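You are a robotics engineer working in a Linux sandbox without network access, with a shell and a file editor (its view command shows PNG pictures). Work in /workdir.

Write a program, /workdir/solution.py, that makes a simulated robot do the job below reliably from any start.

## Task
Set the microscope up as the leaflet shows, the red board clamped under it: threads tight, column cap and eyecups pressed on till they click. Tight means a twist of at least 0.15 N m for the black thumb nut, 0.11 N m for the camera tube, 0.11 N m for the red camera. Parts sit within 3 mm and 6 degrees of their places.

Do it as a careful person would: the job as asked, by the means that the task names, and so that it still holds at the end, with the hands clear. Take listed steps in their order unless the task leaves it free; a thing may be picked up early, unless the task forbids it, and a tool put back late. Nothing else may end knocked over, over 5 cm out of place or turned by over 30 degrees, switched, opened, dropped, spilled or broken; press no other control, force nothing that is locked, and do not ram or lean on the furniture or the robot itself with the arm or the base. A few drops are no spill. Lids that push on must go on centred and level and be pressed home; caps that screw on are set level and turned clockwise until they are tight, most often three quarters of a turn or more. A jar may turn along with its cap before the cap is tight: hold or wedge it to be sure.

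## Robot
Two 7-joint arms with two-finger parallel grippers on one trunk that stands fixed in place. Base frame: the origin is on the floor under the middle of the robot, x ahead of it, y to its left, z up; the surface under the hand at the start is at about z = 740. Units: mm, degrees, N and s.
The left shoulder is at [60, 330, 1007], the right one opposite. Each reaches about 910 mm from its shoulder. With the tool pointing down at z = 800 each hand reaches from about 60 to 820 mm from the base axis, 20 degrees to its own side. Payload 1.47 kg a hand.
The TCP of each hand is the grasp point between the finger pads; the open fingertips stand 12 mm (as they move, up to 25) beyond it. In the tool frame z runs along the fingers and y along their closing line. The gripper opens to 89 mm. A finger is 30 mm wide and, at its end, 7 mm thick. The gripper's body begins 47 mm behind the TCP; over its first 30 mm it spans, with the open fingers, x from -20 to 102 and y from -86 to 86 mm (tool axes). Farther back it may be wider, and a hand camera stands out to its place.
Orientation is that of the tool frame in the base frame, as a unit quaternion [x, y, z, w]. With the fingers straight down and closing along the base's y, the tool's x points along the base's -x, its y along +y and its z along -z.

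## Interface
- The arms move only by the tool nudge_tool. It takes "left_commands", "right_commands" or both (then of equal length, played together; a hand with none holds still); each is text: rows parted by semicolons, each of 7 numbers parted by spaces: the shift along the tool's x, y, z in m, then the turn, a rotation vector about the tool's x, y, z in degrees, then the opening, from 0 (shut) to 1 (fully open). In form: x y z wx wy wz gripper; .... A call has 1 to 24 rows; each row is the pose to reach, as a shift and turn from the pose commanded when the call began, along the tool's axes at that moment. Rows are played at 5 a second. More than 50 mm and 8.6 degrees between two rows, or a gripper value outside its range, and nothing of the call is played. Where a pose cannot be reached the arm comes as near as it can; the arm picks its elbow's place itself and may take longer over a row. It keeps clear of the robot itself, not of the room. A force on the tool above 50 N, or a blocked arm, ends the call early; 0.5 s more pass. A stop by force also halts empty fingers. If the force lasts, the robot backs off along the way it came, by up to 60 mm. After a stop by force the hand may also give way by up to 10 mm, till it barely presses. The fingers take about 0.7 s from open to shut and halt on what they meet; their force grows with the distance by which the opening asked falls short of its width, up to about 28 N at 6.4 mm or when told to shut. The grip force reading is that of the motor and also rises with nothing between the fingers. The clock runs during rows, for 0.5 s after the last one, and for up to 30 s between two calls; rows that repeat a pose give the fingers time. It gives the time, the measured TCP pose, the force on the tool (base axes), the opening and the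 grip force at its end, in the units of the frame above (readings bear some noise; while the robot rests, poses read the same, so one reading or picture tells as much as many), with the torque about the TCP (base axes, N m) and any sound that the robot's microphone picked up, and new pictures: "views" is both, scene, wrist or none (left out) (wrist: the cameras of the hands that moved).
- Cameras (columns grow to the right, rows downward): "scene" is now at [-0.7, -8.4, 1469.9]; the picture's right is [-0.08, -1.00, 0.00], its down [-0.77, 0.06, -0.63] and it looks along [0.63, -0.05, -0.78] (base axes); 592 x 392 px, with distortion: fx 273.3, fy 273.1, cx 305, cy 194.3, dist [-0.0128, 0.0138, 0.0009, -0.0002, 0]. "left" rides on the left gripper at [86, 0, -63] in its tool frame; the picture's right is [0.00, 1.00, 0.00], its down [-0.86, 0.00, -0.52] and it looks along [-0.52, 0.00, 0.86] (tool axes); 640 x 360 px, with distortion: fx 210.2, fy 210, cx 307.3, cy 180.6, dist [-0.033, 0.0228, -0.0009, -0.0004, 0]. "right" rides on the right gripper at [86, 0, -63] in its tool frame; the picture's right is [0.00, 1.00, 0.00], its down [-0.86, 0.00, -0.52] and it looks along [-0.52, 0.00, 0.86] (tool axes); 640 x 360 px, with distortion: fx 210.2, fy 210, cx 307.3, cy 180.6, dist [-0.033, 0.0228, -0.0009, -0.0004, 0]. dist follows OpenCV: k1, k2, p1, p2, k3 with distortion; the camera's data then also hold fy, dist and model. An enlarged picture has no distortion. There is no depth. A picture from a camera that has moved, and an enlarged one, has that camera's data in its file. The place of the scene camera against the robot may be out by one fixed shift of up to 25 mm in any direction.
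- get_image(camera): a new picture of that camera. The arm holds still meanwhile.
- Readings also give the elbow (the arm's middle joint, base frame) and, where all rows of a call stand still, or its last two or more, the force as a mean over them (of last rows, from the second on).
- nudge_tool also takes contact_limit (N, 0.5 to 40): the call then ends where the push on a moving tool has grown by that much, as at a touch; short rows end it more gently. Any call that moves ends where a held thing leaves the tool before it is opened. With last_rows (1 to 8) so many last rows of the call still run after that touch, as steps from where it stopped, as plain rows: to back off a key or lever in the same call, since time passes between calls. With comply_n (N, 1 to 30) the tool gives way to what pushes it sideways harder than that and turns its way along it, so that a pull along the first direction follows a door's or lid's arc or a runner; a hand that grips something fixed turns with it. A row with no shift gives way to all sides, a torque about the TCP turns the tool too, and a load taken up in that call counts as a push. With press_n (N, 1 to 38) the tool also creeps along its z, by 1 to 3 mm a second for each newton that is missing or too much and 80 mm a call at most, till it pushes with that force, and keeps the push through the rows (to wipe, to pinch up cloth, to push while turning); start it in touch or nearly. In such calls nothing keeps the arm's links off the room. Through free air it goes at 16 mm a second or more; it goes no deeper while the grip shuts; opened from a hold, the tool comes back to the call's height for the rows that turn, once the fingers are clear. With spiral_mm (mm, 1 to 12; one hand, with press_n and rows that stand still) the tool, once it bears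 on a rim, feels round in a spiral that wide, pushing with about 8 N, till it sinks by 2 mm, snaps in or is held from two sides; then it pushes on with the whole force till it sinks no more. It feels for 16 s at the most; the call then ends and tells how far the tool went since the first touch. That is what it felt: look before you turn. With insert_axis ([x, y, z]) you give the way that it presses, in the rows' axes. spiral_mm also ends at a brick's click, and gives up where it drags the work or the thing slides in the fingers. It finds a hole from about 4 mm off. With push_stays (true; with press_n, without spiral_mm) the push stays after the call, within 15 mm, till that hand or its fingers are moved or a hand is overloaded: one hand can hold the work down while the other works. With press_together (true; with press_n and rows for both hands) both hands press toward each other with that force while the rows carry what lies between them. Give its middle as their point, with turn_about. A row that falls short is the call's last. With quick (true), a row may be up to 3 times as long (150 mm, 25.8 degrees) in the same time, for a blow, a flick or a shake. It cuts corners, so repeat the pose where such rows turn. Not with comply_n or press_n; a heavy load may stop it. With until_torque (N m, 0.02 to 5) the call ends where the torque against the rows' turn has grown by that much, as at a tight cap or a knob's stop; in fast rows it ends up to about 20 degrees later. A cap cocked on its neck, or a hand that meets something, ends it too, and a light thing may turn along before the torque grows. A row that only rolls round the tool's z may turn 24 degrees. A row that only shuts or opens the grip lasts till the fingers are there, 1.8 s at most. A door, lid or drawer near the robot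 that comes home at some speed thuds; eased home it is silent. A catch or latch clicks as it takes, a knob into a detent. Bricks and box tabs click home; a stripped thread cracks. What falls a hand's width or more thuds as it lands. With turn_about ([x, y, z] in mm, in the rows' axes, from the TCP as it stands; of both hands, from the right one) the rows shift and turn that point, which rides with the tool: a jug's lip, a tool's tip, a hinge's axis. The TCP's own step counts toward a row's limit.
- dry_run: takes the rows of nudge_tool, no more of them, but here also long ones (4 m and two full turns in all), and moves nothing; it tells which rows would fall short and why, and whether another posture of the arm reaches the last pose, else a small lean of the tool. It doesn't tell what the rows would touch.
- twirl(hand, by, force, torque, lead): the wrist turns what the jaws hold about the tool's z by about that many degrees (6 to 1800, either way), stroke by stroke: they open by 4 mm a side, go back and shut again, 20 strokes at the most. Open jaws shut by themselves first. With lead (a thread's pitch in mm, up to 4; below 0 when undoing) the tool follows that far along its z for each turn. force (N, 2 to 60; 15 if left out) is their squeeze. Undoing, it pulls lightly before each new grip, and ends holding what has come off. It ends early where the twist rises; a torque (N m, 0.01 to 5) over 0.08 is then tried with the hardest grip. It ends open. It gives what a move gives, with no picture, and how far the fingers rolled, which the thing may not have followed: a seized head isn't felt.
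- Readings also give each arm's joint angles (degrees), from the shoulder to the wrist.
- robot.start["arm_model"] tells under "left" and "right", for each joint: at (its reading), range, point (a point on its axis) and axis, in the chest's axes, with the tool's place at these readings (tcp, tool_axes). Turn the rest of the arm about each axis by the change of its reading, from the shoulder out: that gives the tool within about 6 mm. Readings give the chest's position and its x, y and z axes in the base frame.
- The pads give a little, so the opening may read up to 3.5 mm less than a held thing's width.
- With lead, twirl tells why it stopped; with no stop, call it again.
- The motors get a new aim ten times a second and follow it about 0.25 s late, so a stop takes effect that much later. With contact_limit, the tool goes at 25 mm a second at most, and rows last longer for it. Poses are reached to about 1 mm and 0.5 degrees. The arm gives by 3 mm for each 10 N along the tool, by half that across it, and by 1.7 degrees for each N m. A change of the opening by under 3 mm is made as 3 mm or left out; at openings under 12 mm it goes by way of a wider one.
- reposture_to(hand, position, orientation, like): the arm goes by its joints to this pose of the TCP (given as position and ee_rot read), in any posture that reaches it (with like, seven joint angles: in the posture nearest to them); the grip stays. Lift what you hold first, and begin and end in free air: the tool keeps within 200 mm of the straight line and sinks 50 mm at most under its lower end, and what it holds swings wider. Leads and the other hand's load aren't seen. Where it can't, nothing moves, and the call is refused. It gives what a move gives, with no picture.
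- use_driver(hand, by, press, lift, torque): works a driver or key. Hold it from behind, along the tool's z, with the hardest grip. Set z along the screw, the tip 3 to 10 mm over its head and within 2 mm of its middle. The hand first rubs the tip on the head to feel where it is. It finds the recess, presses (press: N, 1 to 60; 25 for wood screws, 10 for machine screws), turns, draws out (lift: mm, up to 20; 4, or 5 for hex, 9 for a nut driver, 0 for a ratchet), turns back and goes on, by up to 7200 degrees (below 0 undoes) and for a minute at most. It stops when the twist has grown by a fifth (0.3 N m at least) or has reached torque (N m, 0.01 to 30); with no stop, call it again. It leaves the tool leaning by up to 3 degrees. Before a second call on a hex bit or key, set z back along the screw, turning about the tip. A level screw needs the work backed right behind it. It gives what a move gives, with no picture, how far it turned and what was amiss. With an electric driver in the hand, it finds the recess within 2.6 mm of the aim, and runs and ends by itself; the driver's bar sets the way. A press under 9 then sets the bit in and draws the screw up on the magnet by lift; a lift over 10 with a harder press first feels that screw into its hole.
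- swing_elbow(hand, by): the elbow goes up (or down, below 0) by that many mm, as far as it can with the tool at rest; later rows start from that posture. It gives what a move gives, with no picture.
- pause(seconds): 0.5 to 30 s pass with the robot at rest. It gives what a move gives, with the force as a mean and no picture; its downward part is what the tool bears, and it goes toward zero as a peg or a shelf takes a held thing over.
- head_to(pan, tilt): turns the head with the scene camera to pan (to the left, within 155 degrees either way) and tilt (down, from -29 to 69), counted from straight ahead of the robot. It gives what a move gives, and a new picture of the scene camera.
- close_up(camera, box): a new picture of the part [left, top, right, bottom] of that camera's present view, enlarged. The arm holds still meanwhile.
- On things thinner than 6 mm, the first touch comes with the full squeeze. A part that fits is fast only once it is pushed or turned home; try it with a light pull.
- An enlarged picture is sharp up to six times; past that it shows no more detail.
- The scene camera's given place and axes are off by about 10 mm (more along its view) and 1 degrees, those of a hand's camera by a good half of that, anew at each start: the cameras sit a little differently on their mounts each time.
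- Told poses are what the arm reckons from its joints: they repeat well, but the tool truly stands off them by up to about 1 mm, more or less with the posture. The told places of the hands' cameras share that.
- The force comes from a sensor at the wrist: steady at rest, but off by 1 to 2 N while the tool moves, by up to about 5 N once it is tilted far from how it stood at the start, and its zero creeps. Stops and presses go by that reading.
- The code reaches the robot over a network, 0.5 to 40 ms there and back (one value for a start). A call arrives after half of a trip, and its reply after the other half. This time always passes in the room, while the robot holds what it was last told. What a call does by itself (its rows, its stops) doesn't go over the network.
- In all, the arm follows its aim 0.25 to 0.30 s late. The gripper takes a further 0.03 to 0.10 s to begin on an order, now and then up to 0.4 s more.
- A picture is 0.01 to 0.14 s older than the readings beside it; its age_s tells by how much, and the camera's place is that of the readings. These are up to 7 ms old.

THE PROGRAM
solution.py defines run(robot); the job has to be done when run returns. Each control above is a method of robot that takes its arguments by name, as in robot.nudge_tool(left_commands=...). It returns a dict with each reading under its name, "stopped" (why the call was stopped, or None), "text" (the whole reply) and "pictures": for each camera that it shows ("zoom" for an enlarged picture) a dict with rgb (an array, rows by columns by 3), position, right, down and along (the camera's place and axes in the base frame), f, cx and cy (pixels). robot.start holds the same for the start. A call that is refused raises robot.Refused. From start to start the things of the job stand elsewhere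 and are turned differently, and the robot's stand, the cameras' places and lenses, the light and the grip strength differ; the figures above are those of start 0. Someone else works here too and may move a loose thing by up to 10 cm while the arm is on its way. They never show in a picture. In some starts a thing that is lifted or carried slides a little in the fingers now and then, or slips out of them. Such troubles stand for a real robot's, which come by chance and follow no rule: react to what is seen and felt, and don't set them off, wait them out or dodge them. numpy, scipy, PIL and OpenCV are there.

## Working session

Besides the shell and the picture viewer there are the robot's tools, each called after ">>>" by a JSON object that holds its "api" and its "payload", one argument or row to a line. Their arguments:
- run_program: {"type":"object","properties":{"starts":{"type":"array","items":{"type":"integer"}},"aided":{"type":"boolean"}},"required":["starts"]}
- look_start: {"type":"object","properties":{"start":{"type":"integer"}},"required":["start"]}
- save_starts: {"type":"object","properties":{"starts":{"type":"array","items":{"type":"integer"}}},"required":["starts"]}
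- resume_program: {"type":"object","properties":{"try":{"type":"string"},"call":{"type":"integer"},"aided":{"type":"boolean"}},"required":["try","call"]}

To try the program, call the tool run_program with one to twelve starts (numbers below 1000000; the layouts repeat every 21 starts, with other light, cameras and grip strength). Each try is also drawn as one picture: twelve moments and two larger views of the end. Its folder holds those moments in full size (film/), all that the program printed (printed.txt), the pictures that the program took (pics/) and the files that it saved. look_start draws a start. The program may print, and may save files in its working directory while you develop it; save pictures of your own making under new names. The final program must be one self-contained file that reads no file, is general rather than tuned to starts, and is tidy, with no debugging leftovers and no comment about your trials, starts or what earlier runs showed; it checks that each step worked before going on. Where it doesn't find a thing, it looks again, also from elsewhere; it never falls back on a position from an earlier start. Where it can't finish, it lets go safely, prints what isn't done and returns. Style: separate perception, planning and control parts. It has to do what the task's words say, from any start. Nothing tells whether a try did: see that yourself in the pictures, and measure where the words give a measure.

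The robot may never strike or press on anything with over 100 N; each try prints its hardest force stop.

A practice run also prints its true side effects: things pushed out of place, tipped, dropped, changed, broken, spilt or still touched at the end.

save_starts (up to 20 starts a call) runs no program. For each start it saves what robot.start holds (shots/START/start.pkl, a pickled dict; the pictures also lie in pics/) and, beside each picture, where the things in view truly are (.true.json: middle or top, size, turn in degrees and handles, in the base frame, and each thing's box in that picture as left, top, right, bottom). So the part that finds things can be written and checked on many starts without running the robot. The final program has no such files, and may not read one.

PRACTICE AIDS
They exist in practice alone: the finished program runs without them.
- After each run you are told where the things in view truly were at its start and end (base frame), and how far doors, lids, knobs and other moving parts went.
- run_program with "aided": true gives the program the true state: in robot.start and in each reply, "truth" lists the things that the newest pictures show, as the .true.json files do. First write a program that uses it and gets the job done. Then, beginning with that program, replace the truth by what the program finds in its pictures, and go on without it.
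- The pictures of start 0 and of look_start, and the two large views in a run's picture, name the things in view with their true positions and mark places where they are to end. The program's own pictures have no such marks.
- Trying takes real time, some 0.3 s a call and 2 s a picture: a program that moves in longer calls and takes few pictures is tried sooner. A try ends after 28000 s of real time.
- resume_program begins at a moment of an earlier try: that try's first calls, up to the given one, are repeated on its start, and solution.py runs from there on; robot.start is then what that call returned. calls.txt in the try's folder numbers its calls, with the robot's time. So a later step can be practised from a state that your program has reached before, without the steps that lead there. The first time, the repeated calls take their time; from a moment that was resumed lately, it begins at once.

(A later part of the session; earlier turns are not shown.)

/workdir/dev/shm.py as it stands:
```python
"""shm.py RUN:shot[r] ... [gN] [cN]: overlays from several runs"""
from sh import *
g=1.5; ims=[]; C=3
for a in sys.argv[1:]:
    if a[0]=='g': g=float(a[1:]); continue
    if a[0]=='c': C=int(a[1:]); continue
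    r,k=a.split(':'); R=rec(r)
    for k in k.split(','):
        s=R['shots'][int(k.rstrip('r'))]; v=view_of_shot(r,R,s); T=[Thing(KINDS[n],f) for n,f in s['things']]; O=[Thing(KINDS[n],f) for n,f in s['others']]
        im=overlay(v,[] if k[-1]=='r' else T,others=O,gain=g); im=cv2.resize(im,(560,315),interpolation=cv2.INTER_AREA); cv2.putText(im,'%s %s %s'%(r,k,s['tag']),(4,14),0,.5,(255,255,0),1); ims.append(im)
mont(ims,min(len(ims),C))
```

```bash
cd /workdir/dev; export OMP_NUM_THREADS=1 OPENBLAS_NUM_THREADS=1; sed -n 1,420p ../src/50_plan.py
```

```text
# =====================================================================================
# Planning: the leaflet's steps, and where each thing can be held
# =====================================================================================

@dataclass(eq=False)
class Step:
    """A thing of this kind goes to a seat on an earlier one, guided over the last mm of its way down.

    It is let go the drop above its seat, or pressed by fingertips that far apart, or turned on a thread till tight.
    With a mate it is left snug till that one is tight, as the two share a load. In a blind step it hides its seat.
    """
    name: str
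    kind: str
    parent: str
    seat: np.ndarray
    guided: float
    drop: float = 0.0
    press: float = 0.0
    lead: float = 0.0
    twist: float = 0.0
    mate: str = None
    blind: bool = False


def pair(kind, parent, seats, guided, **more):
    return [Step(f'{side} {kind}', kind, parent.format(side), seat, guided, **more)
            for side, seat in zip(('left', 'right'), seats)]


STEPS = [
    Step('holder', 'holder', 'base', shift(z=DECK), 5),
    Step('board', 'board', 'holder', shift(z=14), 2, drop=3.2),
    *pair('clamp', 'holder', [shift(0, STUD_Y * side, 15.8) for side in SIDES], 15.5, drop=4),
    Step('left nut', 'nut', 'holder', shift(0, STUD_Y, 23.8), 11, lead=1, twist=0.15, mate='right nut'),
    Step('right nut', 'nut', 'holder', shift(0, -STUD_Y, 23.8), 11, lead=1, twist=0.15),
    Step('sleeve', 'sleeve', 'base', shift(COLUMN_X, 0, 30), COLUMN_TOP - 30),
    Step('arm', 'arm', 'base', shift(COLUMN_X, 0, 140), COLUMN_TOP - 140),
    Step('cap', 'cap', 'base', shift(COLUMN_X, 0, COLUMN_TOP - 11), 11, press=14),
    Step('zoom', 'zoom', 'arm', shift(-COLUMN_X, 0, -18), 49),
    Step('head', 'head', 'zoom', shift(-2.6, 0, 88.5), 19),
    *pair('eyepiece', 'head', [mouth @ shift(z=-20) for mouth in MOUTHS], 20),
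    *pair('eyecup', '{} eyepiece', [shift(z=42)] * 2, 6, press=25),
    Step('tube', 'tube', 'head', PORT, 7, lead=1.8, twist=0.11),
    Step('camera', 'camera', 'tube', shift(z=35), 7, lead=1.8, twist=0.11, blind=True),
    *pair('lamp', 'base', [shift(0, SOCKET_Y * side, DECK) @ turn(Z, -90 * side) for side in SIDES], 16)]


def family(name):
    """The name of a step's thing, and those of all that it bears."""
    return [name, *(member for step in STEPS if step.parent == name for member in family(step.name))]


@dataclass
class Pinch:
    """Two opposite sides: the point between them, the line across, and how far past it the fingertips may go.

    They grope on beyond that if nothing stops them. Only a firm pinch is good for bringing a thing to its seat.
    """
    middle: tuple
    headings: tuple
    width: float
    depths: tuple
    cost: float = 0.0
    steepest: float = 180.0
    firm: bool = True
    slants: tuple = (0,)
    grope: float = 0.0


def makeshift(middle, headings, width, depths):
    """A pinch that is good enough only to move a thing to a better place."""
    return Pinch(middle, headings, width, depths, 5, 60, False, grope=1.8)


def righting(middle, headings, width, depths, slants=(0,)):
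    """A pinch from any side, by which a thing that has fallen over is turned up again."""
    return Pinch(middle, headings, width, depths, 4, 180, False, slants, 1.8)


def by_ends(length, depths):
    return Pinch((0, 0, length / 2), (90,), length, depths, 5, 30, False, (90, -90), 1.8)


ALL_ROUND = tuple(range(0, 180, 30))
PINCHES = {
    'holder': [Pinch((0, 0, 9), (0,), 52, (6.5, 3.5)),
               *(makeshift((0, STUD_Y * side, 28), ALL_ROUND, 6, (8, 4, 1)) for side in SIDES),
               righting((19, 0, 7), (0,), 14, (10, 6), (90, -90))],
    'board': [Pinch((0, 0, 1), (0,), 34, (3.2,), steepest=0), Pinch((0, 0, 1), (0,), 34, (-0.3,), 9, 0, grope=3.6),
              makeshift((0, 0, 1), (90,), 62, (2.7,)), Pinch((0, 0, 1), (90,), 62, (-0.3,), 9, 0, False, grope=3.6),
              *(makeshift((0, y, 1), (0,), 34, (3.2,)) for y in (0, 24, -24))],
    'clamp': [Pinch((0, 0, 6), (90,), 34, (4.5,), steepest=10), Pinch((0, 0, 6), (0,), 16, (4.5,), steepest=10),
              makeshift((0, 0, 6), (90,), 34, (4.5, 3)), makeshift((0, 0, 6), (0,), 16, (4.5, 3)),
              righting((4, 0, 6), (90,), 34, (3.5,))],
    'nut': [Pinch((0, 0, 8.5), (0,), 24, (6, 4.8, 3.5)), makeshift((0, 0, 8.5), (0,), 24, (1.5,)), by_ends(13, (8, 5)),
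            righting((0, 0, 6), (0,), 24, (4.5, 3))],
    'sleeve': [Pinch((0, 0, 98), (0,), 38, (18, 12, 7)), Pinch((0, 0, 65), (0,), 38, (14, 8), 1),
               makeshift((0, 0, 100), (45,), 53, (14, 8))],
    'arm': [Pinch((-6, 0, 45), (90,), 52, (14, 9)), Pinch((0, 0, 46), (0,), 52, (12, 7)),
            makeshift((0, 0, 48), (45, 135), 73, (12,)), righting((0, 0, 14), (90,), 52, (14, 9)),
            *(righting((-41, 35 * side, 16.4), (0,), 34, (6, 3), (0, 45, 90, 135)) for side in SIDES)],
    'cap': [Pinch((0, 0, 8.5), (0,), 34, (6.5, 5, 3.5)), makeshift((0, 0, 8.5), (45,), 48, (6, 3.5)),
            makeshift((0, 0, 8.5), (0,), 34, (0.5,)), by_ends(16, (10,)),
            *(righting((0, 0, z), (0,), 34, (6, 3.5)) for z in (4, 11))],
    'zoom': [Pinch((0, 0, 98), (0, 90), 46, (10, 7, 4)), Pinch((0, 0, 72), ALL_ROUND, 56.4, (14, 8), 0.5, 42),
             Pinch((0, 0, 51.5), ALL_ROUND, 65.5, (14, 8), 5, 105, False),
             makeshift((0, 0, 99), (45, 135), 65, (10, 6)), righting((0, 0, 26), ALL_ROUND, 54, (10,))],
    'head': [Pinch((12, 0, 42), (90,), 54, (16, 11, 7)), makeshift((17.4, 0, 65), ALL_ROUND, 20, (2,)),
             makeshift((9, 0, 50), (30, 150), 72, (8,)), righting((2.6, 0, 5), (0, 90), 34, (9, 5)),
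             *(righting((-40.6, 31 * side, 71), (across,), 30, (11, 7), (slant,))
               for side in SIDES for across, slant in ((0, 30), (50, 20), (90, 0), (130, -20)))],
    'eyepiece': [Pinch((0, 0, 34), (0,), 30, (11, 8, 5)), by_ends(48, (9, 5)), righting((0, 0, 24), (0,), 30, (8, 5))],
    'eyecup': [Pinch((0, 0, 11), (0,), 35, (8, 6, 4)), makeshift((0, 0, 11), (0,), 35, (2,)), by_ends(14, (10, 6)),
               righting((0, 0, 4), (0,), 34, (6, 4))],
    'tube': [Pinch((0, 0, 21), (0,), 29, (14, 10, 6)), Pinch((0, 0, 28), (0,), 29, (8, 5), 2, firm=False),
             by_ends(41.5, (9, 5)), Pinch((0, 0, 19), (90,), 47, (9, 5), 9, 150, False, (40, -40)),
             righting((0, 0, 9), (0,), 29, (8, 5))],
    'camera': [Pinch((0, 0, 28), (0,), 46, (15, 10)), makeshift((0, 0, 30), (45,), 62, (12,))],
    'lamp': [Pinch((0, 0, 30), (0, 90), 24, (11, 8, 5)), makeshift((0, 0, 30), (45, 135), 33.5, (10, 6)),
             makeshift((0, 0, 62), ALL_ROUND, 6.6, (12,)), makeshift((25, 0, 80), (90,), 18, (12, 8))]}
SLOPES = (8, 15, 22, 28, 35, 42, 50, 60, 75, 90, 105, 120, 133, 145, 158)
LEANS = (0, *(side * lean for lean in SLOPES for side in SIDES), 180)


@dataclass(eq=False)
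class Grasp:
    """The tool's frame in the frame of the thing that it holds."""
    tool: np.ndarray
    width: float
    cost: float
    firm: bool
    grope: float


@lru_cache(maxsize=None)
def grasps_of(kind):
    grasps = []
    for pinch in PINCHES[kind.name]:
        flips = (0, 180)[:1 + (kind.symmetry % 2 or any(pinch.middle[:2]))]
        for across, flip, slant in product(pinch.headings, flips, pinch.slants):
            closing = pose(pinch.middle) @ turn(Z, across - 90) @ turn(X, slant) @ turn(Z, flip)
            for lean, aside, depth in product(LEANS, (0, -8, 8), pinch.depths):
                if abs(lean) <= pinch.steepest:
                    tool = closing @ turn(Y, 180 + lean) @ shift(-aside, 0, depth - fingertip(pinch.width))
                    cost = min(abs(lean) / 25, 3) + 0.12 * (pinch.depths[0] - depth) + abs(aside) * (0.04 if lean else 0.2)
                    grasps.append(Grasp(tool, pinch.width, pinch.cost + cost, pinch.firm, pinch.grope))
    return grasps


# =====================================================================================
# Planning: the reach of the arms and the room that they need
# =====================================================================================

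DOWN = turn(Y, 180)


def beads(start, end, radius):
    """Balls (rows of centre and radius) along a line."""
    count = int(np.linalg.norm(np.subtract(end, start)) / min(radius, 18)) + 2
    return np.c_[np.linspace(start, end, count), np.full(count, radius)]


@lru_cache(maxsize=200)
def hand_balls(width, spacing=5):
    """Balls that cover the gripper, its camera and the wrist, in the tool's frame."""
    rims = Shape(finger_solids(width), spacing).edges
    rows = [rims[rims[:, 9] == 0][:, [0, 1, 2, 9]],
            beads((91, -3, -68), (91, 3, -68), 19), beads((88, 0, -80), (33, 0, -118), 12),
            beads((-42, -10, -96), (-42, 10, -96), 20), beads((0, 0, -140), (0, 0, -180), 40),
            beads((0, 0, -200), (0, 0, -245), 44)]
    rows += [beads((x, radius - 54, z), (x, 54 - radius, z), radius)
             for x, z, radius in ((12, -57, 11), (-12, -57, 11), (0, -56, 10), (0, -80, 26), (0, -112, 35))]
    knuckle = [np.interp(width, (0, 22, 44, 67, WIDEST), values) for values in ((45, 56, 65, 74, 81), (-42, -48, -55, -63, -71))]
    tip, half = fingertip(width), width / 2
    for side in SIDES:
        rows += [beads((x, side * (half + 9), tip - 45), (x, side * 20, -76), 7) for x in (-9, 9)]
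        bends = [(0, side * y, z) for y, z in ((half + 10, tip - 36), (half + 26, tip - 61), knuckle, (45, -91))]
        rows += [beads(start, end, 9) for start, end in zip(bends, bends[1:])]
    return np.vstack(rows)


@lru_cache(maxsize=None)
def outer_balls(width):
    """Those of the hand's balls that a flat surface can touch first."""
    balls = hand_balls(width)
    return balls[np.unique((balls[:, :3] @ Probe.SIGHTS.T + balls[:, 3:]).argmax(axis=0))]


def shape_balls(shape, frame):
    """Balls that cover a shape at a frame."""
    points = probe_of(shape, 200).points[:3].T
    return np.c_[carry(frame, points), np.full(len(points), shape.radius / 25)]


def spread_balls(frames, balls):
    """The balls, given in a frame, at each of the frames."""
    centres = balls[:, :3] @ frames[:, :3, :3].swapaxes(1, 2) + frames[:, None, :3, 3]
    return np.concatenate([centres, np.broadcast_to(balls[:, 3:], (*centres.shape[:2], 1))], axis=2)


def clearance(balls, bodies, enough):
    """For each set of balls, its least distance from the bodies, up to what is enough."""
    rows = np.ascontiguousarray(balls.reshape(-1, 4).T)
    centres, radii, least = rows[:3], rows[3], np.full(rows.shape[1], float(enough))
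    span = (centres - radii).min(axis=1), (centres + radii).max(axis=1)
    for body in bodies:
        centre, (low, high) = body.centre, body.shape.bounds
        if np.linalg.norm(centre - centre.clip(*span)) < body.shape.radius + enough:
            local = body.frame[:3, :3].T @ (centres - body.frame[:3, 3:])
            near = np.flatnonzero(np.maximum(low[:, None] - local, local - high[:, None]).max(axis=0) < radii + enough)
            if len(near):
                least[near] = np.minimum(least[near], body.shape.distance(local[:, near].T) - radii[near])
    return least.reshape(balls.shape[:2]).min(axis=1)


def headroom(balls):
    return (balls[..., 2] - balls[..., 3]).min(axis=-1) - TABLE


def resemble(frames, model):
    """Which of the frames are within about 20 degrees and a finger's length of the model."""
    near = np.linalg.norm((frames - model)[..., :3, 3], axis=-1) < 60
    return near & (np.sum((frames * model)[..., :3, :3], axis=(-2, -1)) > 2.87)


def excess(values, easy, limit):
    """A cost that grows from 0 at the easy value to 1 at the limit, and is infinite beyond."""
    share = np.maximum((np.asarray(values) - easy) / (limit - easy), 0)
    return np.where(share > 1, np.inf, share ** 2)


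class Joints:
    """An arm's joints as the robot tells them. They follow the tool by the least motion, and shun their ends."""

    HOME = np.array([-134.0, 67, 139, 131, -39, 105, -104])

    def __init__(self, model, chest):
        self.zero, (self.low, self.high) = np.array(model['at']), np.transpose(model['range'])
        self.points, self.axes = np.add(model['point'], chest), unit(model['axis'])
        self.tool = pose(np.add(model['tcp'], chest), np.transpose(model['tool_axes']))

    def links(self, angles):
        """The tool's frame, and a point and the direction of each axis."""
        swings = Rotation.from_rotvec(self.axes * (angles - self.zero)[:, None], degrees=True).as_matrix()
        frame, points, axes = pose(), [], []
        for point, axis, swing in zip(self.points, self.axes, swings):
            points.append(carry(frame, point))
            axes.append(frame[:3, :3] @ axis)
            frame = frame @ pose(point - swing @ point, swing)
        return frame @ self.tool, np.array(points), np.array(axes)

    def follow(self, frames):
        """The angles and the points of the joints as the tool goes from home through the frames."""
        angles = self.HOME
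        for frame in np.repeat(frames, 2, axis=0):
            tool, points, axes = self.links(angles)
            miss = np.r_[(frame - tool)[:3, 3] / 300, Rotation.from_matrix(frame[:3, :3] @ tool[:3, :3].T).as_rotvec()]
            effect = np.c_[np.cross(axes, tool[:3, 3] - points) / 300, axes].T
            ease = 0.1 * (angles.clip(self.low + 30, self.high - 30) - angles)
            wanted = np.linalg.solve(effect @ effect.T + 1e-4 * np.eye(6), np.degrees(miss) - effect @ ease)
            angles = angles + ease + effect.T @ wanted
            yield angles, points


class Limb:
    """What one arm can reach with its elbow up and out. A state is a tool's position, lean and unwound yaw."""

    UPPER, FORE, FORE_BEND, TOOL, OFFSET, SWIVEL = 297.7, 351.2, np.radians(12.7), 246.8, 76.0, np.radians(30)
    WIDE_MARGIN, NARROW_MARGIN = 20, 4
    UNSEEN_ROOM = [Body(Shape([block('grey', 900, 600, 0, 900)], 100), shift(y=950 * side)) for side in SIDES]

    def __init__(self, name, joints):
        self.name, self.joints, self.shoulder = name, joints, joints.points[0]
        self.side, self.shunned, self.margin = np.sign(self.shoulder[1]), [], self.WIDE_MARGIN
        self.home = shift(300, 480 * self.side, 1060) @ turn(Z, 60 * self.side) @ DOWN

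    def posture(self, frames):
        """The tool's root, the wrist, and the direction from there up the forearm."""
        along = frames[..., :3, 2]
        wrist = root = frames[..., :3, 3] - self.TOOL * along
        for _ in range(3):
            span = np.linalg.norm(self.shoulder - wrist, axis=-1, keepdims=True)
            back = (self.shoulder - wrist) / span
            level = unit(np.cross(back, Z))
            out = np.cos(self.SWIVEL) * np.cross(level, back) + np.sin(self.SWIVEL) * self.side * level
            cosine = (self.FORE ** 2 + span ** 2 - self.UPPER ** 2) / (2 * self.FORE * span)
            rise = np.arccos(cosine.clip(-1, 1)) + self.FORE_BEND
            forearm = np.cos(rise) * back + np.sin(rise) * out
            wrist = root + self.OFFSET * unit(forearm - along * np.sum(forearm * along, axis=-1, keepdims=True))
        return root, wrist, forearm

    def roll(self, frames):
        """The tool's yaw, and how far it has rolled from the place near the end of the last joint's range."""
        yaw = np.degrees(np.arctan2(-frames[..., 1, 0] - frames[..., 0, 1], frames[..., 1, 1] - frames[..., 0, 0]))
        reach = frames[..., :3, 3] - self.TOOL * frames[..., :3, 2] - self.shoulder
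        radial = np.degrees(np.arctan2(reach[..., 1], reach[..., 0]))
        roll = (self.side * (yaw - radial) + 45) % 360 - 45
        return radial + self.side * roll, roll

    def strain(self, frames):
        """A cost for each frame of the tool; infinite where the arm can't take it."""
        _, wrist, forearm = self.posture(frames)
        span, roll = np.linalg.norm(wrist - self.shoulder, axis=-1), self.roll(frames)[1]
        lean = np.degrees(np.arccos(-frames[..., 2, 2].clip(-1, 1)))
        straight = -np.sum(forearm * frames[..., :3, 2], axis=-1)
        return (3 * excess(span, 590, 640) + excess(-span, -330, -250) + 3 * excess(-roll, -20, 30)
                + 2 * excess(roll, 250, 300) + 2 * excess(straight, 0.8, 1.01) + 2 * excess(-straight, 0.5, 0.9)
                + 5 * excess(lean, 0, 90) + 20 * excess(lean, 42, 72) + excess(-self.side * wrist[..., 1], 0, 200)
                + sum(7 * resemble(frames, frame) for frame in self.shunned))

    def copes(self, frames, bodies):
        """Whether the arm gets from home through the frames with its forearm clear, and with its joints by its margin
        off their ends and off a straight wrist."""
        angles, points = (np.array(track) for track in zip(*self.joints.follow(frames)))
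        spare = np.minimum(angles - self.joints.low, self.joints.high - angles).min()
        forearm = np.insert(np.linspace(points[:, 4], points[:, 3], 7, axis=1), 3, 55, axis=2)
        clear = clearance(forearm, [*bodies, *self.UNSEEN_ROOM], 1).min() > 0
        return clear and min(2.5 * spare, angles[:, 5].min()) > self.margin

    def balls(self, frames, held):
        """The balls of the hand, the wrist and the forearm at each frame, with more margin far from the TCP."""
        root, wrist, forearm = self.posture(frames)
        held = np.c_[held[:, :3], held[:, 3] + np.interp(np.linalg.norm(held[:, :3], axis=1), (55, 115), (0, 4))]
        limb = [((root + wrist) / 2, 55)] + [(wrist + up * forearm, 68 + up / 14) for up in range(0, 281, 70)]
        limb = np.stack([np.c_[centres, np.full(len(frames), radius)] for centres, radius in limb], axis=1)
        return np.concatenate([spread_balls(frames, held), limb], axis=1)

    def state(self, frame):
        along = frame[:3, 2]
        return np.r_[frame[:3, 3], unit(np.cross(-Z, along))[:2] * angle_between(-Z, along), self.roll(frame)[0]]

    @staticmethod
    def frames(states):
        lean = Rotation.from_rotvec(states[:, 3:] * (1, 1, 0), degrees=True)
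        frames = np.tile(pose(), (len(states), 1, 1))
        frames[:, :3, :3] = (lean * Rotation.from_rotvec(states[:, 3:] * Z, degrees=True)).as_matrix()
        frames[:, :3, 3] = states[:, :3]
        return frames @ DOWN

    def between(self, first, second, stride, swing):
        """Frames from one state to another, at most the stride (mm) and the swing (degrees) apart."""
        change = second - first
        count = int(max(np.linalg.norm(change[:3]) / stride, (np.linalg.norm(change[3:5]) + abs(change[5])) / swing))
        return self.frames(np.linspace(first, second, count + 2))

    def along(self, states, stride, swing):
        return np.concatenate([self.between(*ends, stride, swing)[1:] for ends in zip(states, states[1:])])


def cheapest_path(costs, revise):
    """The cheapest nodes from node 0 to node 1, where revise tells what a link with a hopeful cost really costs."""
    while True:
        best, before = np.r_[0, np.full(len(costs) - 1, np.inf)], np.zeros(len(costs), int)
        changed = np.array([0])
        while len(changed):
            offers = best[changed, None] + costs[changed]
            better = np.flatnonzero(offers.min(axis=0) < np.minimum(best, best[1]))
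            before[better], best[better] = changed[offers.argmin(axis=0)[better]], offers.min(axis=0)[better]
            changed = better
        if np.isinf(best[1]):
            return None
        path = [1]
        while path[0]:
            path.insert(0, before[path[0]])
        for link in reversed(list(zip(path, path[1:]))):
            cost = revise(*sorted(link))
            if cost > costs[link] + 1e-6:
                costs[link] = costs[link[::-1]] = cost
                break
        else:
            return path


def find_way(limb, start, end, held, bodies, laden=False):
    """States from start to end that keep clear of the bodies: with a load low over the table, without one high."""
    ends = [limb.state(start), limb.state(end)]
    states = list(ends)
    for state, pull, rise in product(ends, (0, 0.3, 0.6, 1), (0, 50, 110, 190)):
        front = np.array([450, 200 * limb.side, max(state[2], 930)])
        states.append(np.r_[state[:3] + pull * (front - state[:3]) + rise * Z, state[3:]])
        if pull == 1 or rise == 110:
            states.append(states[-1] * (1, 1, 1, 0, 0, 1))
    plain, chance = len(states), np.random.default_rng(0)
    states = np.r_[states, np.repeat(states, 5, axis=0) + chance.normal(size=(5 * plain, 6)) * (70, 90, 40, 12, 12, 30)]
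    change = states[:, None] - states
    lengths = np.linalg.norm(change[..., :3], axis=2) + np.linalg.norm(change[..., 3:], axis=2) + 40
    at_ends = limb.balls(np.array([start, end]), held)
    room, lowest = clearance(at_ends, bodies, 20), min(25, headroom(at_ends).min() - 2)
    if room[1] < -3:
        return None

    def crowding(frames):
        balls = limb.balls(frames, held)
        away = np.linalg.norm(frames[:, None, :3, 3] - [start[:3, 3], end[:3, 3]], axis=2)
        least = np.minimum(10, (room - 2 + 0.08 * away).min(axis=1))
        return excess(-clearance(balls, bodies, 40), -40, -least), excess(-headroom(balls), -40 if laden else -135, -lowest)

    @lru_cache(maxsize=None)
    def revise(first, second):
        frames = limb.between(states[first], states[second], 20, 10)
        strain, roll = limb.strain(frames)[1:-1], limb.roll(frames)[1]
        if np.isinf(strain).any() or np.abs(np.diff(roll)).max() > 90:
            return np.inf
        near, low = crowding(frames)
        sideways = np.linalg.norm(change[first, second] * (1, 1, 0, 1, 1, 1)) + 1
        return lengths[first, second] * (1 + 8 * near.mean()) + 8 * sideways * low.mean() + 2 * strain.sum()

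    for count in (plain, len(states)):
        frames = limb.frames(states[:count])
        free = np.isfinite(limb.strain(frames) + sum(crowding(frames))) | (np.arange(count) < 2)
        costs = np.where(free & free[:, None], lengths[:count, :count], np.inf)
        if path := cheapest_path(costs * (1 if count == plain else 3), revise):
            return list(states[path])


# =====================================================================================
# Planning: which hand takes a thing how, and where it is put down on the way
# =====================================================================================
```

```bash
cd /workdir/dev; export OMP_NUM_THREADS=1 OPENBLAS_NUM_THREADS=1; python3 shm.py 029_start47:147,169,170,171,172,173 g1.3 c3; cat p4.py; head -c 1500 p7.py
```

```text
"""p4.py RUN STEP [shot]: replays the planning of a step with the scene of a state or of a survey shot"""
from sh import *
import lib, collections
def world(r,step,shot=None):
    R=rec(r); st=R['states'][step]; sc=Scene(); sc.outline=np.array(st['outline'])
    sc.things=[Thing(KINDS[n],np.array(f)) for n,f in st['things']]; sc.placed={k:sc.things[i] for k,i in st['placed'].items()}
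    if shot is not None:
        s=R['shots'][shot]; T=[Thing(KINDS[n],f) for n,f in s['things']+s['others']]
        sc.placed={k:min((t for t in T if t.kind is p.kind),key=lambda t:np.linalg.norm(t.centre-p.centre)) for k,p in sc.placed.items()}; sc.things=T
    for t in sc.things: t.frame=frame_of(twist_of(t.frame))
    S=R['start']; limbs=[Limb(n,Joints(S['arm_model'][n],S['chest position'])) for n in ('left','right')]
    return sc,Planner(limbs,sc),[s for s in STEPS if s.name==step][0]
def desc(l):
    def v(x):
        s=l.limb.state(x.tool); return '(%d,%d,%d l%d r%d o%d)'%(*x.frame[:3,3],np.hypot(*s[3:5]),l.limb.roll(x.tool)[1],x.opening)
    return '%s w%d g%d/%.1f %s>%s'%(l.limb.name,l.grasp.width,angle_between(l.grasp.tool[:3,2],-Z),l.grasp.cost,v(l.pick),v(l.put))
def trace(verbose=True):
    why=[]; ow=lib.find_way; oc=Limb.copes; op=Planner.passable; orr=RouteSearch.route
    def fw(*a):
        r=ow(*a); why.append('way' if r is not None else 'NOWAY'); return r
    def cp(s,frames,bodies):
        r=oc(s,frames,bodies)
        if not r:
            A,P=(np.array(t) for t in zip(*s.joints.follow(frames))); sp=np.minimum(A-s.joints.low,s.joints.high-A); i,j=np.unravel_index(sp.argmin(),sp.shape)
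            fa=np.insert(np.linspace(P[:,4],P[:,3],7,axis=1),3,55,axis=2)
            why.append('spare %.0f j%d=%.0f @%.0f%% j6min %.0f clear %.0f room %.0f'%(sp.min(),j+1,A[i,j],100*i/len(A),A[:,5].min(),clearance(fa,bodies,30).min(),clearance(fa,s.UNSEEN_ROOM,30).min()))
        return r
    def ps(s,leg,b):
        why.clear(); t=time.time(); r=op(s,leg,b)
        if verbose: print('   ','ok ' if r else 'BAD',desc(leg),' '.join(why),'%.1fs'%(time.time()-t),flush=True)
        return r
    def rt(s,*a):
        t=time.time(); print('  route',s.kind.name,len(s.stations),'stations; holds at source',np.isfinite(s.costs[0]).sum(),'goal',np.isfinite(s.costs[1]).sum(),flush=True); r=orr(s,*a); print('  ->%.1f'%r[0],r[1] and desc(r[1]),'visits',len(s.visits),'left at source',np.isfinite(s.costs[0]).sum(),'%.0fs'%(time.time()-t),flush=True); return r
    lib.find_way=fw; Limb.copes=cp; Planner.passable=ps; RouteSearch.route=rt
if __name__=='__main__':
    sc,P,step=world(sys.argv[1],sys.argv[2],int(sys.argv[3]) if len(sys.argv)>3 else None); trace()
    for t in P.things_for(step)[:1]:
        print(t.kind.name,t.centre,'tilt',angle_between(t.frame[:3,2],Z),'near',[(o.kind.name,o.centre.round()) for o in sc.others(t) if o.distance([t.centre])[0]<110])
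        P.first_leg(t,step,sc.others(t))
"""p7.py KIND: for each pair of rests the least drops with which one grasp links them"""
from p4 import *
for name in sys.argv[1:]:
    k=KINDS[name]; G=grasps_of(k); R=k.rests; H=np.full((len(R),len(G)),-99.); ln=np.full(H.shape,99.)
    for i,rest in enumerate(R):
        fr=np.array([shift(z=TABLE)@rest@s for s in k.turns])
        for j,g in enumerate(G):
            T=fr@g.tool; L=np.degrees(np.arccos(-T[:,2,2].clip(-1,1))); T=T[L<63]; L=L[L<63]
            if not len(T) or not suits(k,g,round(min(g.width+7,WIDEST),1)): continue
            h=np.minimum(headroom(spread_balls(T,outer_balls(g.width))),headroom(spread_balls(T,outer_balls(min(g.width+7,WIDEST)))))-1.2
            H[i,j]=h.max(); ln[i,j]=L[h.argmax()]
    print(name,len(G),'grasps')
    for i,rest in enumerate(R):
        for j in range(len(R)):
            if angle_between(R[j][:3,2],Z)<angle_between(rest[:3,2],Z)-10:
                c=np.flatnonzero((H[i]>0)&(H[j]>-12))
                c=sorted(c,key=lambda n:-min(H[j,n],0)+max(ln[i,n],ln[j,n])/8)[:5]
                if len(c): print('  %3.0f>%3.0f'%(angle_between(rest[:3,2],Z),angle_between(R[j][:3,2],Z)),len(np.flatnonzero((H[i]>0)&(H[j]>-4))),len(np.flatnonzero((H[i]>0)&(H[j]>-8))),' '.join('w%d:l%d/%d,drop%.1f'%(G[n].width,ln[i,n],ln[j,n],max(-H[j,n],0)) for n in c))
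```

View /tmp/m.png

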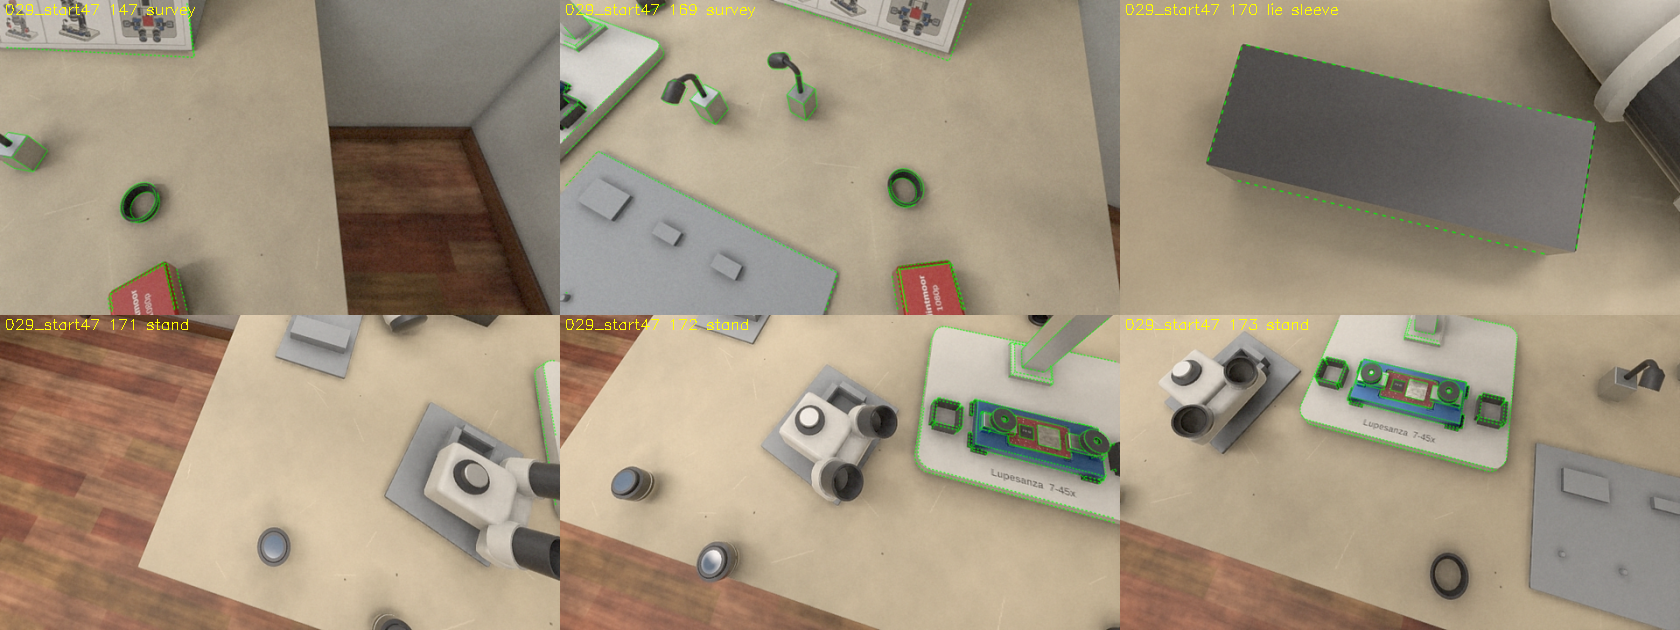

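```bash
cd /workdir/dev; sed -n 421,830p ../src/50_plan.py
```

```text
STROKE = 90


@dataclass(eq=False)
class Station:
    """A place of a thing: its like frames, its way out, and how far and how wide open the empty hand comes.

    Let go there, the thing comes to rest by the fall. A seat has its step, and a crowd of bodies that have yet to be
    set up before its turn comes.
    """
    frames: list
    way_out: np.ndarray
    standoff: float = 140.0
    gaps: tuple = (7.0, 3.5)
    cost: float = 0.0
    fall: np.ndarray = field(default_factory=pose)
    step: Step = None
    crowd: tuple = ()

    @property
    def stroke(self):
        return STROKE if self.step and self.step.twist else 0

    def sweeps(self, frames, tools, count):
        """The tool's frames along the empty hand's way, and along the way that it goes with the thing."""
        shares = np.linspace(0, 1, count) ** 2
        strokes = [frames @ turn(Z, -self.stroke * share) @ inverse(frames) @ tools
                   for share in np.linspace(1, 0, count, endpoint=False) if self.stroke]
        return (np.array([tools @ shift(z=-self.standoff * share) for share in shares] + strokes),
                np.array([pose(self.way_out * share) @ tools for share in shares[::max(1, count // 6)]]
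                         + [pose(self.way_out) @ tools]))


@dataclass(eq=False)
class Visit:
    """A hand's call at a station."""
    station: Station
    frame: np.ndarray
    tool: np.ndarray
    opening: float

    @property
    def rest(self):
        return self.station.fall @ self.frame

    @property
    def hover(self):
        return self.tool @ shift(z=-self.station.standoff)

    @property
    def lifted(self):
        return moved(self.tool, self.station.way_out)


@dataclass
class Leg:
    thing: Thing
    limb: Limb
    grasp: Grasp
    pick: Visit
    put: Visit

    @property
    def lean(self):
        return max(angle_between(visit.tool[:3, 2], -Z) for visit in (self.pick, self.put))

    @property
    def in_place(self):
        """Whether the thing is on its thread already, and so is only turned on."""
        return self.pick.station.step is not None


def lying_station(thing):
    return Station([thing.frame @ spin for spin in thing.kind.turns], 40 * Z)


def seat_station(step, seat, crowd):
    spins = Kind('thread', None, Kind.ROUND).turns if step.twist else KINDS[step.kind].turns
    return Station([seat @ shift(z=step.drop) @ spin for spin in spins], seat[:3, 2] * (step.guided + 25),
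                   standoff=60, gaps=(3.5,), fall=shift(z=-step.drop), step=step, crowd=crowd)


def spare_attitudes(thing):
    """Rows of how the thing may be set down, how it then rests, and a cost for the risk that it doesn't.

    Besides upright, what has fallen over may go as it lies, or halfway up; if it is squat, also on an edge.
    """
    def nearest(rest):
        return rest[:3, :3] @ max(kind.alike(thing.frame[2, :3]), key=lambda up: up @ rest[2, :3])

    def on_edge(rest, angle):
        tipped = turn(unit(np.cross(nearest(rest), Z)), angle) @ rest
        return moved(tipped, (4.5 - carry(tipped, kind.shape.hull)[:, 2].min()) * Z)

    kind, tilt = thing.kind, angle_between(thing.frame[:3, 2], Z)
    upright, *others = kind.rests
    if tilt < 60:
        return [(upright, upright, 0)]
    lying, *others = sorted(others, key=lambda rest: -nearest(rest)[2])
    halfway = sorted(others, key=lambda rest: -min(nearest(rest)[2], rest[2, 2]))[:2]
    halfway = [rest for rest in halfway if rest[2, 2] > lying[2, 2]]
    attitudes = [(rest, rest, 0) for rest in (upright, lying, *halfway)]
    if kind.shape.bounds[1][2] < 17:
        attitudes[2:] = [(on_edge(rest, angle), rest, angle / 3) for rest in halfway for angle in (3, 15)]
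        attitudes += [(on_edge(upright, 35), upright, 1)] if tilt < 120 else []
    return attitudes


def spare_stations(thing, bodies, outline):
    """Free places on the table at which the thing can be put down to be taken anew."""
    kind, stations = thing.kind, []
    spots = np.array([shift(x, y, TABLE) for x, y in product(range(440, 761, 25), range(-500, 501, 25))])
    for attitude, rest, risk in spare_attitudes(thing):
        upright = attitude[2, 2] > 0.99
        for yaw in range(0, 360 // kind.symmetry if abs(attitude[2, 2]) > 0.99 else 360, 30):
            places = spots @ turn(Z, yaw)
            balls = spread_balls(places @ rest, shape_balls(kind.shape, pose())[::3])
            room = np.minimum(clearance(balls, bodies, 70), inside(outline, balls).min(axis=1) + 5)
            worth = 3 * excess(-room, -70, -14) + np.abs(spots[:, 1, 3]) / 600 + np.abs(spots[:, 0, 3] - 500) / 400
            for _ in range(8 if upright else 3):
                best = worth.argmin()
                if np.isfinite(worth[best]):
                    frame = places[best] @ attitude
                    stations.append(replace(lying_station(Thing(kind, frame)), fall=places[best] @ rest @ inverse(frame),
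                                            cost=2.5 + worth[best] / 2 + risk))
                worth[np.linalg.norm((spots - spots[best])[:, :3, 3], axis=1) < 110] = np.inf
    return stations


@lru_cache(maxsize=None)
def suits(kind, grasp, opening):
    """Whether the open hand gets to the grasp, and shuts, without meeting the thing elsewhere."""
    way = np.array([grasp.tool @ shift(z=-back) for back in range(0, 61, 6)])
    thing = [Body(kind.shape, pose())]
    return (clearance(spread_balls(way, hand_balls(opening)), thing, 5).min() > 2
            and clearance(spread_balls(way[:1], hand_balls(grasp.width)), thing, 5).min() > -1.2)


class RouteSearch:
    """Finds the legs by which the hands bring a thing from the first station to the second, by way of others."""

    def __init__(self, thing, stations, holds, bodies):
        self.thing, self.kind, self.stations, self.holds, self.bodies = thing, thing.kind, stations, holds, bodies
        self.tools, self.fits = np.array([grasp.tool for _, grasp in holds]), {}
        self.hopes, self.visits = [self.screen(station) for station in stations], {}
        self.costs = np.array([hopes.min(axis=1) for hopes in self.hopes])

    def fitting(self, station):
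        """The holds, and the numbers of the station's frames, with which the hand is over the table and clear of it."""
        uppers = np.array(station.frames)[:, 2]
        key = (uppers.round(3) + 0.0).tobytes(), bool(station.step)
        if key not in self.fits:
            rows = uppers @ self.tools
            clear = (rows[..., 2] < -0.3) & np.array([[grasp.firm or not station.step] for _, grasp in self.holds])
            for index in np.flatnonzero(clear.any(axis=1)):
                balls = outer_balls(self.holds[index][1].width)
                heights = rows[index, :, :3] @ balls[:, :3].T + rows[index, :, 3:] - balls[:, 3]
                clear[index] &= heights.min(axis=1) > TABLE + 1.2
            self.fits[key] = np.nonzero(clear)
        return self.fits[key]

    def screen(self, station):
        """The hopeful cost of each hold at each of the station's frames, by reach and by height over the table."""
        hopes = np.full((len(self.holds), len(station.frames)), np.inf)
        holds, spins = self.fitting(station)
        for limb in {limb for limb, _ in self.holds}:
            own = np.array([self.holds[hold][0] is limb for hold in holds], bool)
            frames = np.array(station.frames)[spins[own]]
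            ways = np.concatenate(station.sweeps(frames, frames @ self.tools[holds[own]], 2))
            costs = limb.strain(ways).max(axis=0) + np.where(np.ptp(limb.roll(ways)[1], axis=0) > 180, np.inf, 0)
            hopes[holds[own], spins[own]] = costs + [self.holds[hold][1].cost / 2 + station.cost + 0.01 for hold in holds[own]]
        return hopes

    def visit(self, station, limb, grasp, frame):
        """The visit with the opening that suits best, and what its closeness to other things costs."""
        tool = frame @ grasp.tool
        empty, laden = station.sweeps(frame, tool, 13)
        best, bodies = (np.inf, None), [*self.bodies, *station.crowd]
        for rank, slack in enumerate(station.gaps):
            span = 2 * np.linalg.norm(self.kind.shape.hull[:, :2], axis=1).max() if station.stroke else grasp.width
            opening = round(min(span + 2 * slack, WIDEST), 1)
            least = np.inf if suits(self.kind, grasp, opening) else 0
            for frames, width in ((laden[:1], grasp.width), (empty, opening), (laden, grasp.width)):
                if least > 0.7:
                    balls = limb.balls(frames, hand_balls(width))
                    least = min(least, clearance(balls, bodies, 12).min(), 12 * (headroom(balls).min() > 1))
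            cost = rank + 4 * excess(-least, -12, -0.7) ** 2
            if cost < best[0]:
                best = (cost, Visit(station, frame, tool, opening))
            if cost < 1:
                break
        return best

    def confirm(self, place, hold):
        """Replaces the hopeful cost of a hold at a station by the true one; gives the visit if that is no worse."""
        station, hopes, hope = self.stations[place], self.hopes[place][hold], self.costs[place, hold]
        while np.isfinite(hopes.min()) and (place, hold, hopes.argmin()) not in self.visits:
            spin = hopes.argmin()
            cost, self.visits[place, hold, spin] = self.visit(station, *self.holds[hold], station.frames[spin])
            hopes[spin] += cost
        self.costs[place, hold] = hopes.min()
        return self.visits.get((place, hold, hopes.argmin())) if hopes.min() <= hope < np.inf else None

    def cheapest(self, fewest):
        """The cost of the route that seems cheapest, and its legs as rows of place, hold and next place."""
        best, routes, found = np.r_[0, np.full(len(self.stations) - 1, np.inf)], [[]] * len(self.stations), (np.inf, [])
        for count in range(1, 5):
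            places = np.flatnonzero(best < found[0])
            if not len(places):
                break
            offers = best[places, None] + self.costs[places]
            arrivals = offers.min(axis=0) + self.costs
            holds, best = arrivals.argmin(axis=1), arrivals.min(axis=1)
            origins = places[offers[:, holds].argmin(axis=0)]
            routes = [routes[origin] + [(origin, hold, end)] for end, (origin, hold) in enumerate(zip(origins, holds))]
            if count >= fewest and best[1] < found[0]:
                found = (best[1], routes[1])
            best[:2] = np.inf
        return found

    def shun(self, place, limb, tool):
        """Makes those of an arm's holds dearer that bring its tool to the station much as in this frame."""
        rows = [row for row, hold in enumerate(self.holds) if hold[0] is limb]
        for spin, frame in enumerate(self.stations[place].frames):
            self.hopes[place][rows, spin] += 3 * resemble(self.tools[rows], inverse(frame) @ tool)
        self.costs[place] = self.hopes[place].min(axis=1)

    def route(self, fewest, passable):
        """The cost and the first leg of the cheapest route whose legs are all passable."""
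        verdicts = {}
        while list(verdicts.values()).count(False) < 25 and (found := self.cheapest(fewest))[1]:
            cost, links = found
            calls = sorted((place, hold) for origin, hold, end in links for place in (origin, end))
            if not all(self.confirm(place, hold) for place, hold in calls):
                continue
            legs = [Leg(self.thing, *self.holds[hold], self.confirm(origin, hold), self.confirm(end, hold))
                    for origin, hold, end in links]
            for leg, (origin, hold, end) in sorted(zip(legs, links), key=lambda item: -item[0].lean):
                if (leg.pick, leg.put) not in verdicts:
                    verdicts[leg.pick, leg.put] = passable(leg)
                if not verdicts[leg.pick, leg.put]:
                    self.hopes[origin][hold] = np.inf
                    self.shun(origin, leg.limb, leg.pick.tool)
                    self.shun(end, leg.limb, leg.put.tool)
                    break
            else:
                return cost, legs[0]
        return np.inf, None


# =====================================================================================
# Planning: what to do next
# =====================================================================================

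SURVEY_LANES = {'left': (510, 300, 90), 'right': (-560, -340, -120)}
SURVEY_PATTERNS = ((0, 0, 0), (-40, 70, -22), (30, -40, 14))


class Planner:
    EASY = 10

    def __init__(self, limbs, scene):
        self.limbs, self.scene = limbs, scene

    def dare(self):
        for limb in self.limbs:
            limb.margin = limb.NARROW_MARGIN

    def start_afresh(self):
        for limb in self.limbs:
            limb.shunned, limb.margin = [], limb.WIDE_MARGIN

    def survey_frames(self, limb, pattern):
        """The tool's frames for pictures of its half of the table, moved outward where the microscope stands."""
        ahead, aside, yaw = SURVEY_PATTERNS[pattern % len(SURVEY_PATTERNS)] * np.array([1, limb.side, limb.side])
        lanes = SURVEY_LANES[limb.name]
        for x, y, pitch in [(516, y, 0) for y in lanes] + [(685, y, 11) for y in lanes[::-1]]:
            attitude = turn(Z, yaw) @ turn(Y, -pitch) @ DOWN
            frames = np.array([shift(x + ahead, y + aside + limb.side * out, 1050) @ attitude
                               for out in (*range(0, 201, 25), -50, -100)])
            room = clearance(limb.balls(frames, hand_balls(WIDEST, 12)), self.scene.things, 40)
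            yield from frames[np.isfinite(limb.strain(frames)) & (room > 30)][:1]

    def open_steps(self):
        return [step for step in STEPS if step.name not in self.scene.placed]

    def things_for(self, step):
        """The things that may serve for a step, the one on its own side first."""
        things = self.scene.loose(KINDS[step.kind])
        return sorted(things, key=lambda thing: thing.centre[1], reverse=not step.name.startswith('right'))

    def goal_of(self, step):
        seats, crowd = {name: thing.frame for name, thing in self.scene.placed.items()}, []
        for earlier in self.open_steps():
            seats[earlier.name] = seats[earlier.parent] @ earlier.seat
            if earlier is step:
                return seat_station(step, seats[step.name], tuple(crowd))
            crowd.append(Body(KINDS[earlier.kind].shape, seats[earlier.name]))

    def is_guided(self, thing, step, threaded=False):
        """Whether the thing stands on the guide, or on the thread, of a step that is due."""
        if step is not self.open_steps()[0] or threaded and not step.twist:
            return False
        off = inverse(self.scene.placed[step.parent].frame @ step.seat) @ thing.frame
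        return np.hypot(*off[:2, 3]) < 4 and -6 < off[2, 3] < step.guided and angle_between(off[:3, 2], Z) < 10

    def passable(self, leg, bodies):
        """Whether there are ways to the thing, on with it and home again, and whether the arm copes with them."""
        limb, pick, put, shape = leg.limb, leg.pick, leg.put, leg.thing.shape
        laden = np.vstack([hand_balls(leg.grasp.width, 12), shape_balls(shape, inverse(leg.grasp.tool))])
        stroke = put.frame @ turn(Z, -put.station.stroke) @ leg.grasp.tool
        parts = ((limb.home, pick.hover, hand_balls(WIDEST, 12), [Body(shape, pick.frame)], [pick.tool]),
                 (pick.lifted, put.lifted, laden, [], [put.tool, stroke, put.tool]),
                 (put.hover, limb.home, hand_balls(put.opening, 12), [Body(shape, put.frame)], []))
        states = []
        for start, end, balls, more, then in parts:
            way = find_way(limb, start, end, balls, [*bodies, *more], balls is laden)
            if way is None:
                return False
            states += [*way, *map(limb.state, then)]
        return limb.copes(limb.along(states, 40, 7), bodies)

    def route(self, thing, stations, bodies, fewest=1):
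        """The cost and the first leg of the best route of a thing from where it lies to the first station."""
        source, goal = lying_station(thing), stations[0]
        if self.is_guided(thing, goal.step, True):
            source = replace(goal, frames=[level_with(frame, thing.frame) for frame in goal.frames], standoff=100)
            stations = [source]
        elif np.linalg.norm(thing.frame[:3, 3] - goal.frames[0][:3, 3]) < 15:
            source = replace(source, way_out=goal.way_out, standoff=100)
        holds = [(limb, grasp) for limb in self.limbs for grasp in grasps_of(thing.kind)]
        return RouteSearch(thing, [source, *stations], holds, bodies).route(fewest, lambda leg: self.passable(leg, bodies))

    def first_leg(self, thing, step, bodies):
        """How to move the thing next: to its seat or, if that is hard or not yet due, to a better place."""
        goal, due = self.goal_of(step), step is self.open_steps()[0]
        routes = [self.route(thing, [goal], bodies) if due else (np.inf, None)]
        if routes[0][0] > self.EASY:
            spares = spare_stations(thing, [*self.scene.things, *goal.crowd], self.scene.outline)
            routes.append(self.route(thing, [goal, *(replace(spare, crowd=goal.crowd) for spare in spares)], bodies, 2))
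        return min(routes, key=lambda route: route[0])[1]

    def next_leg(self, step):
        """The next leg toward a step: of a thing of its kind or, where that is hemmed in, of a neighbour."""
        things = self.things_for(step)
        for thing in things:
            if leg := self.first_leg(thing, step, self.scene.others(thing)):
                return leg
        for thing in things:
            later = [(other, later) for later in self.open_steps()[1:] for other in self.things_for(later)[:1]]
            for other, its_step in sorted(later, key=lambda item: item[0].distance([thing.centre])[0])[:3]:
                if self.first_leg(thing, step, self.scene.others(thing, other)):
                    return self.first_leg(other, its_step, self.scene.others(other))

    def is_urgent(self, step):
        """Whether the thing for a later step should be moved now, as the microscope will be in the way by then."""
        steps, goal = self.open_steps(), self.goal_of(step)
        gone = [thing for earlier in steps[:steps.index(step)] for thing in self.things_for(earlier)[:1]]
        for thing in self.things_for(step)[:1]:
            bodies = self.scene.others(thing, *gone)
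            cost = self.route(thing, [goal], [*bodies, *goal.crowd])[0]
            return cost > self.EASY and (np.isinf(cost) or cost > self.route(thing, [goal], bodies)[0] + 1)
        return False

    def early_leg(self, step):
        for thing in self.things_for(step)[:1]:
            return self.first_leg(thing, step, self.scene.others(thing))

    def viewpoint(self, thing, limbs, shunned=None):
        """An arm, and a free frame of its tool from which the thing is in open view, and not as from the shunned eye."""
        frames = np.array([pose(thing.centre) @ turn(Z, yaw) @ turn(Y, 180 - lean) @ shift(z=-thing.shape.radius - 85)
                           for yaw in range(0, 360, 20) for lean in range(-30, 61, 15)])
        eyes, others, offers = (frames @ HAND_CAMERA)[:, :3, 3], self.scene.others(thing), []
        points = carry(thing.frame, probe_of(thing.shape, 50).points[:3].T)
        for limb in limbs:
            room = clearance(limb.balls(frames, hand_balls(WIDEST, 12)), self.scene.things, 30)
            costs = limb.strain(frames) + 2 * excess(-room, -30, -10)
            if shunned is not None:
                costs += 6 * unit(eyes - thing.centre) @ unit(shunned - thing.centre)
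            for index in np.argsort(costs)[:min(12, np.isfinite(costs).sum())]:
                hidden = np.any([other.hides(points, eyes[index]) for other in others], axis=0).mean()
                offers.append((costs[index] + 8 * hidden, limb, frames[index]))
        for _, limb, frame in sorted(offers, key=lambda offer: offer[0]):
            way = find_way(limb, limb.home, frame, hand_balls(WIDEST, 12), self.scene.things)
            if way and limb.copes(limb.along(way, 40, 7), self.scene.things):
                return limb, frame
        return None, None

    def rechecked(self, leg, visit):
        """The visit anew for the leg's grasp and the visit's frame, if it is still in reach and free."""
        station = replace(visit.station, frames=[visit.frame])
        search = RouteSearch(leg.thing, [station], [(leg.limb, leg.grasp)], self.scene.others(leg.thing))
        return search.confirm(0, 0) or search.confirm(0, 0)

    def pressing_frame(self, limb, thing, opening, near):
        """The tool's frame that sets the lowest edges of its fingertips on the middle of the thing's top."""
        top = thing.frame @ shift(z=thing.shape.hull[:, 2].max() + 3.9)
        poses = list(product(range(0, 360, 15), range(-40, 41, 10)))
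        frames = np.array([top @ turn(Z, spin) @ turn(Y, 180 + lean) @ shift(12 * np.sign(lean), 0, 3.9 - fingertip(opening))
                           for spin, lean in poses])
        ways = np.array([pose(thing.frame[:3, 2] * height) @ frames for height in (-4, 12, 30)])
        costs = limb.strain(ways).max(axis=0) + np.abs(poses)[:, 1] / 8 + np.abs(limb.roll(frames)[1] - limb.roll(near)[1]) / 200
        for way in ways:
            room = clearance(limb.balls(way, hand_balls(opening)), self.scene.others(thing), 12)
            costs += 2 * excess(-room, -12, -0.7) ** 2
        return frames[costs.argmin()] if np.isfinite(costs.min()) else None
```

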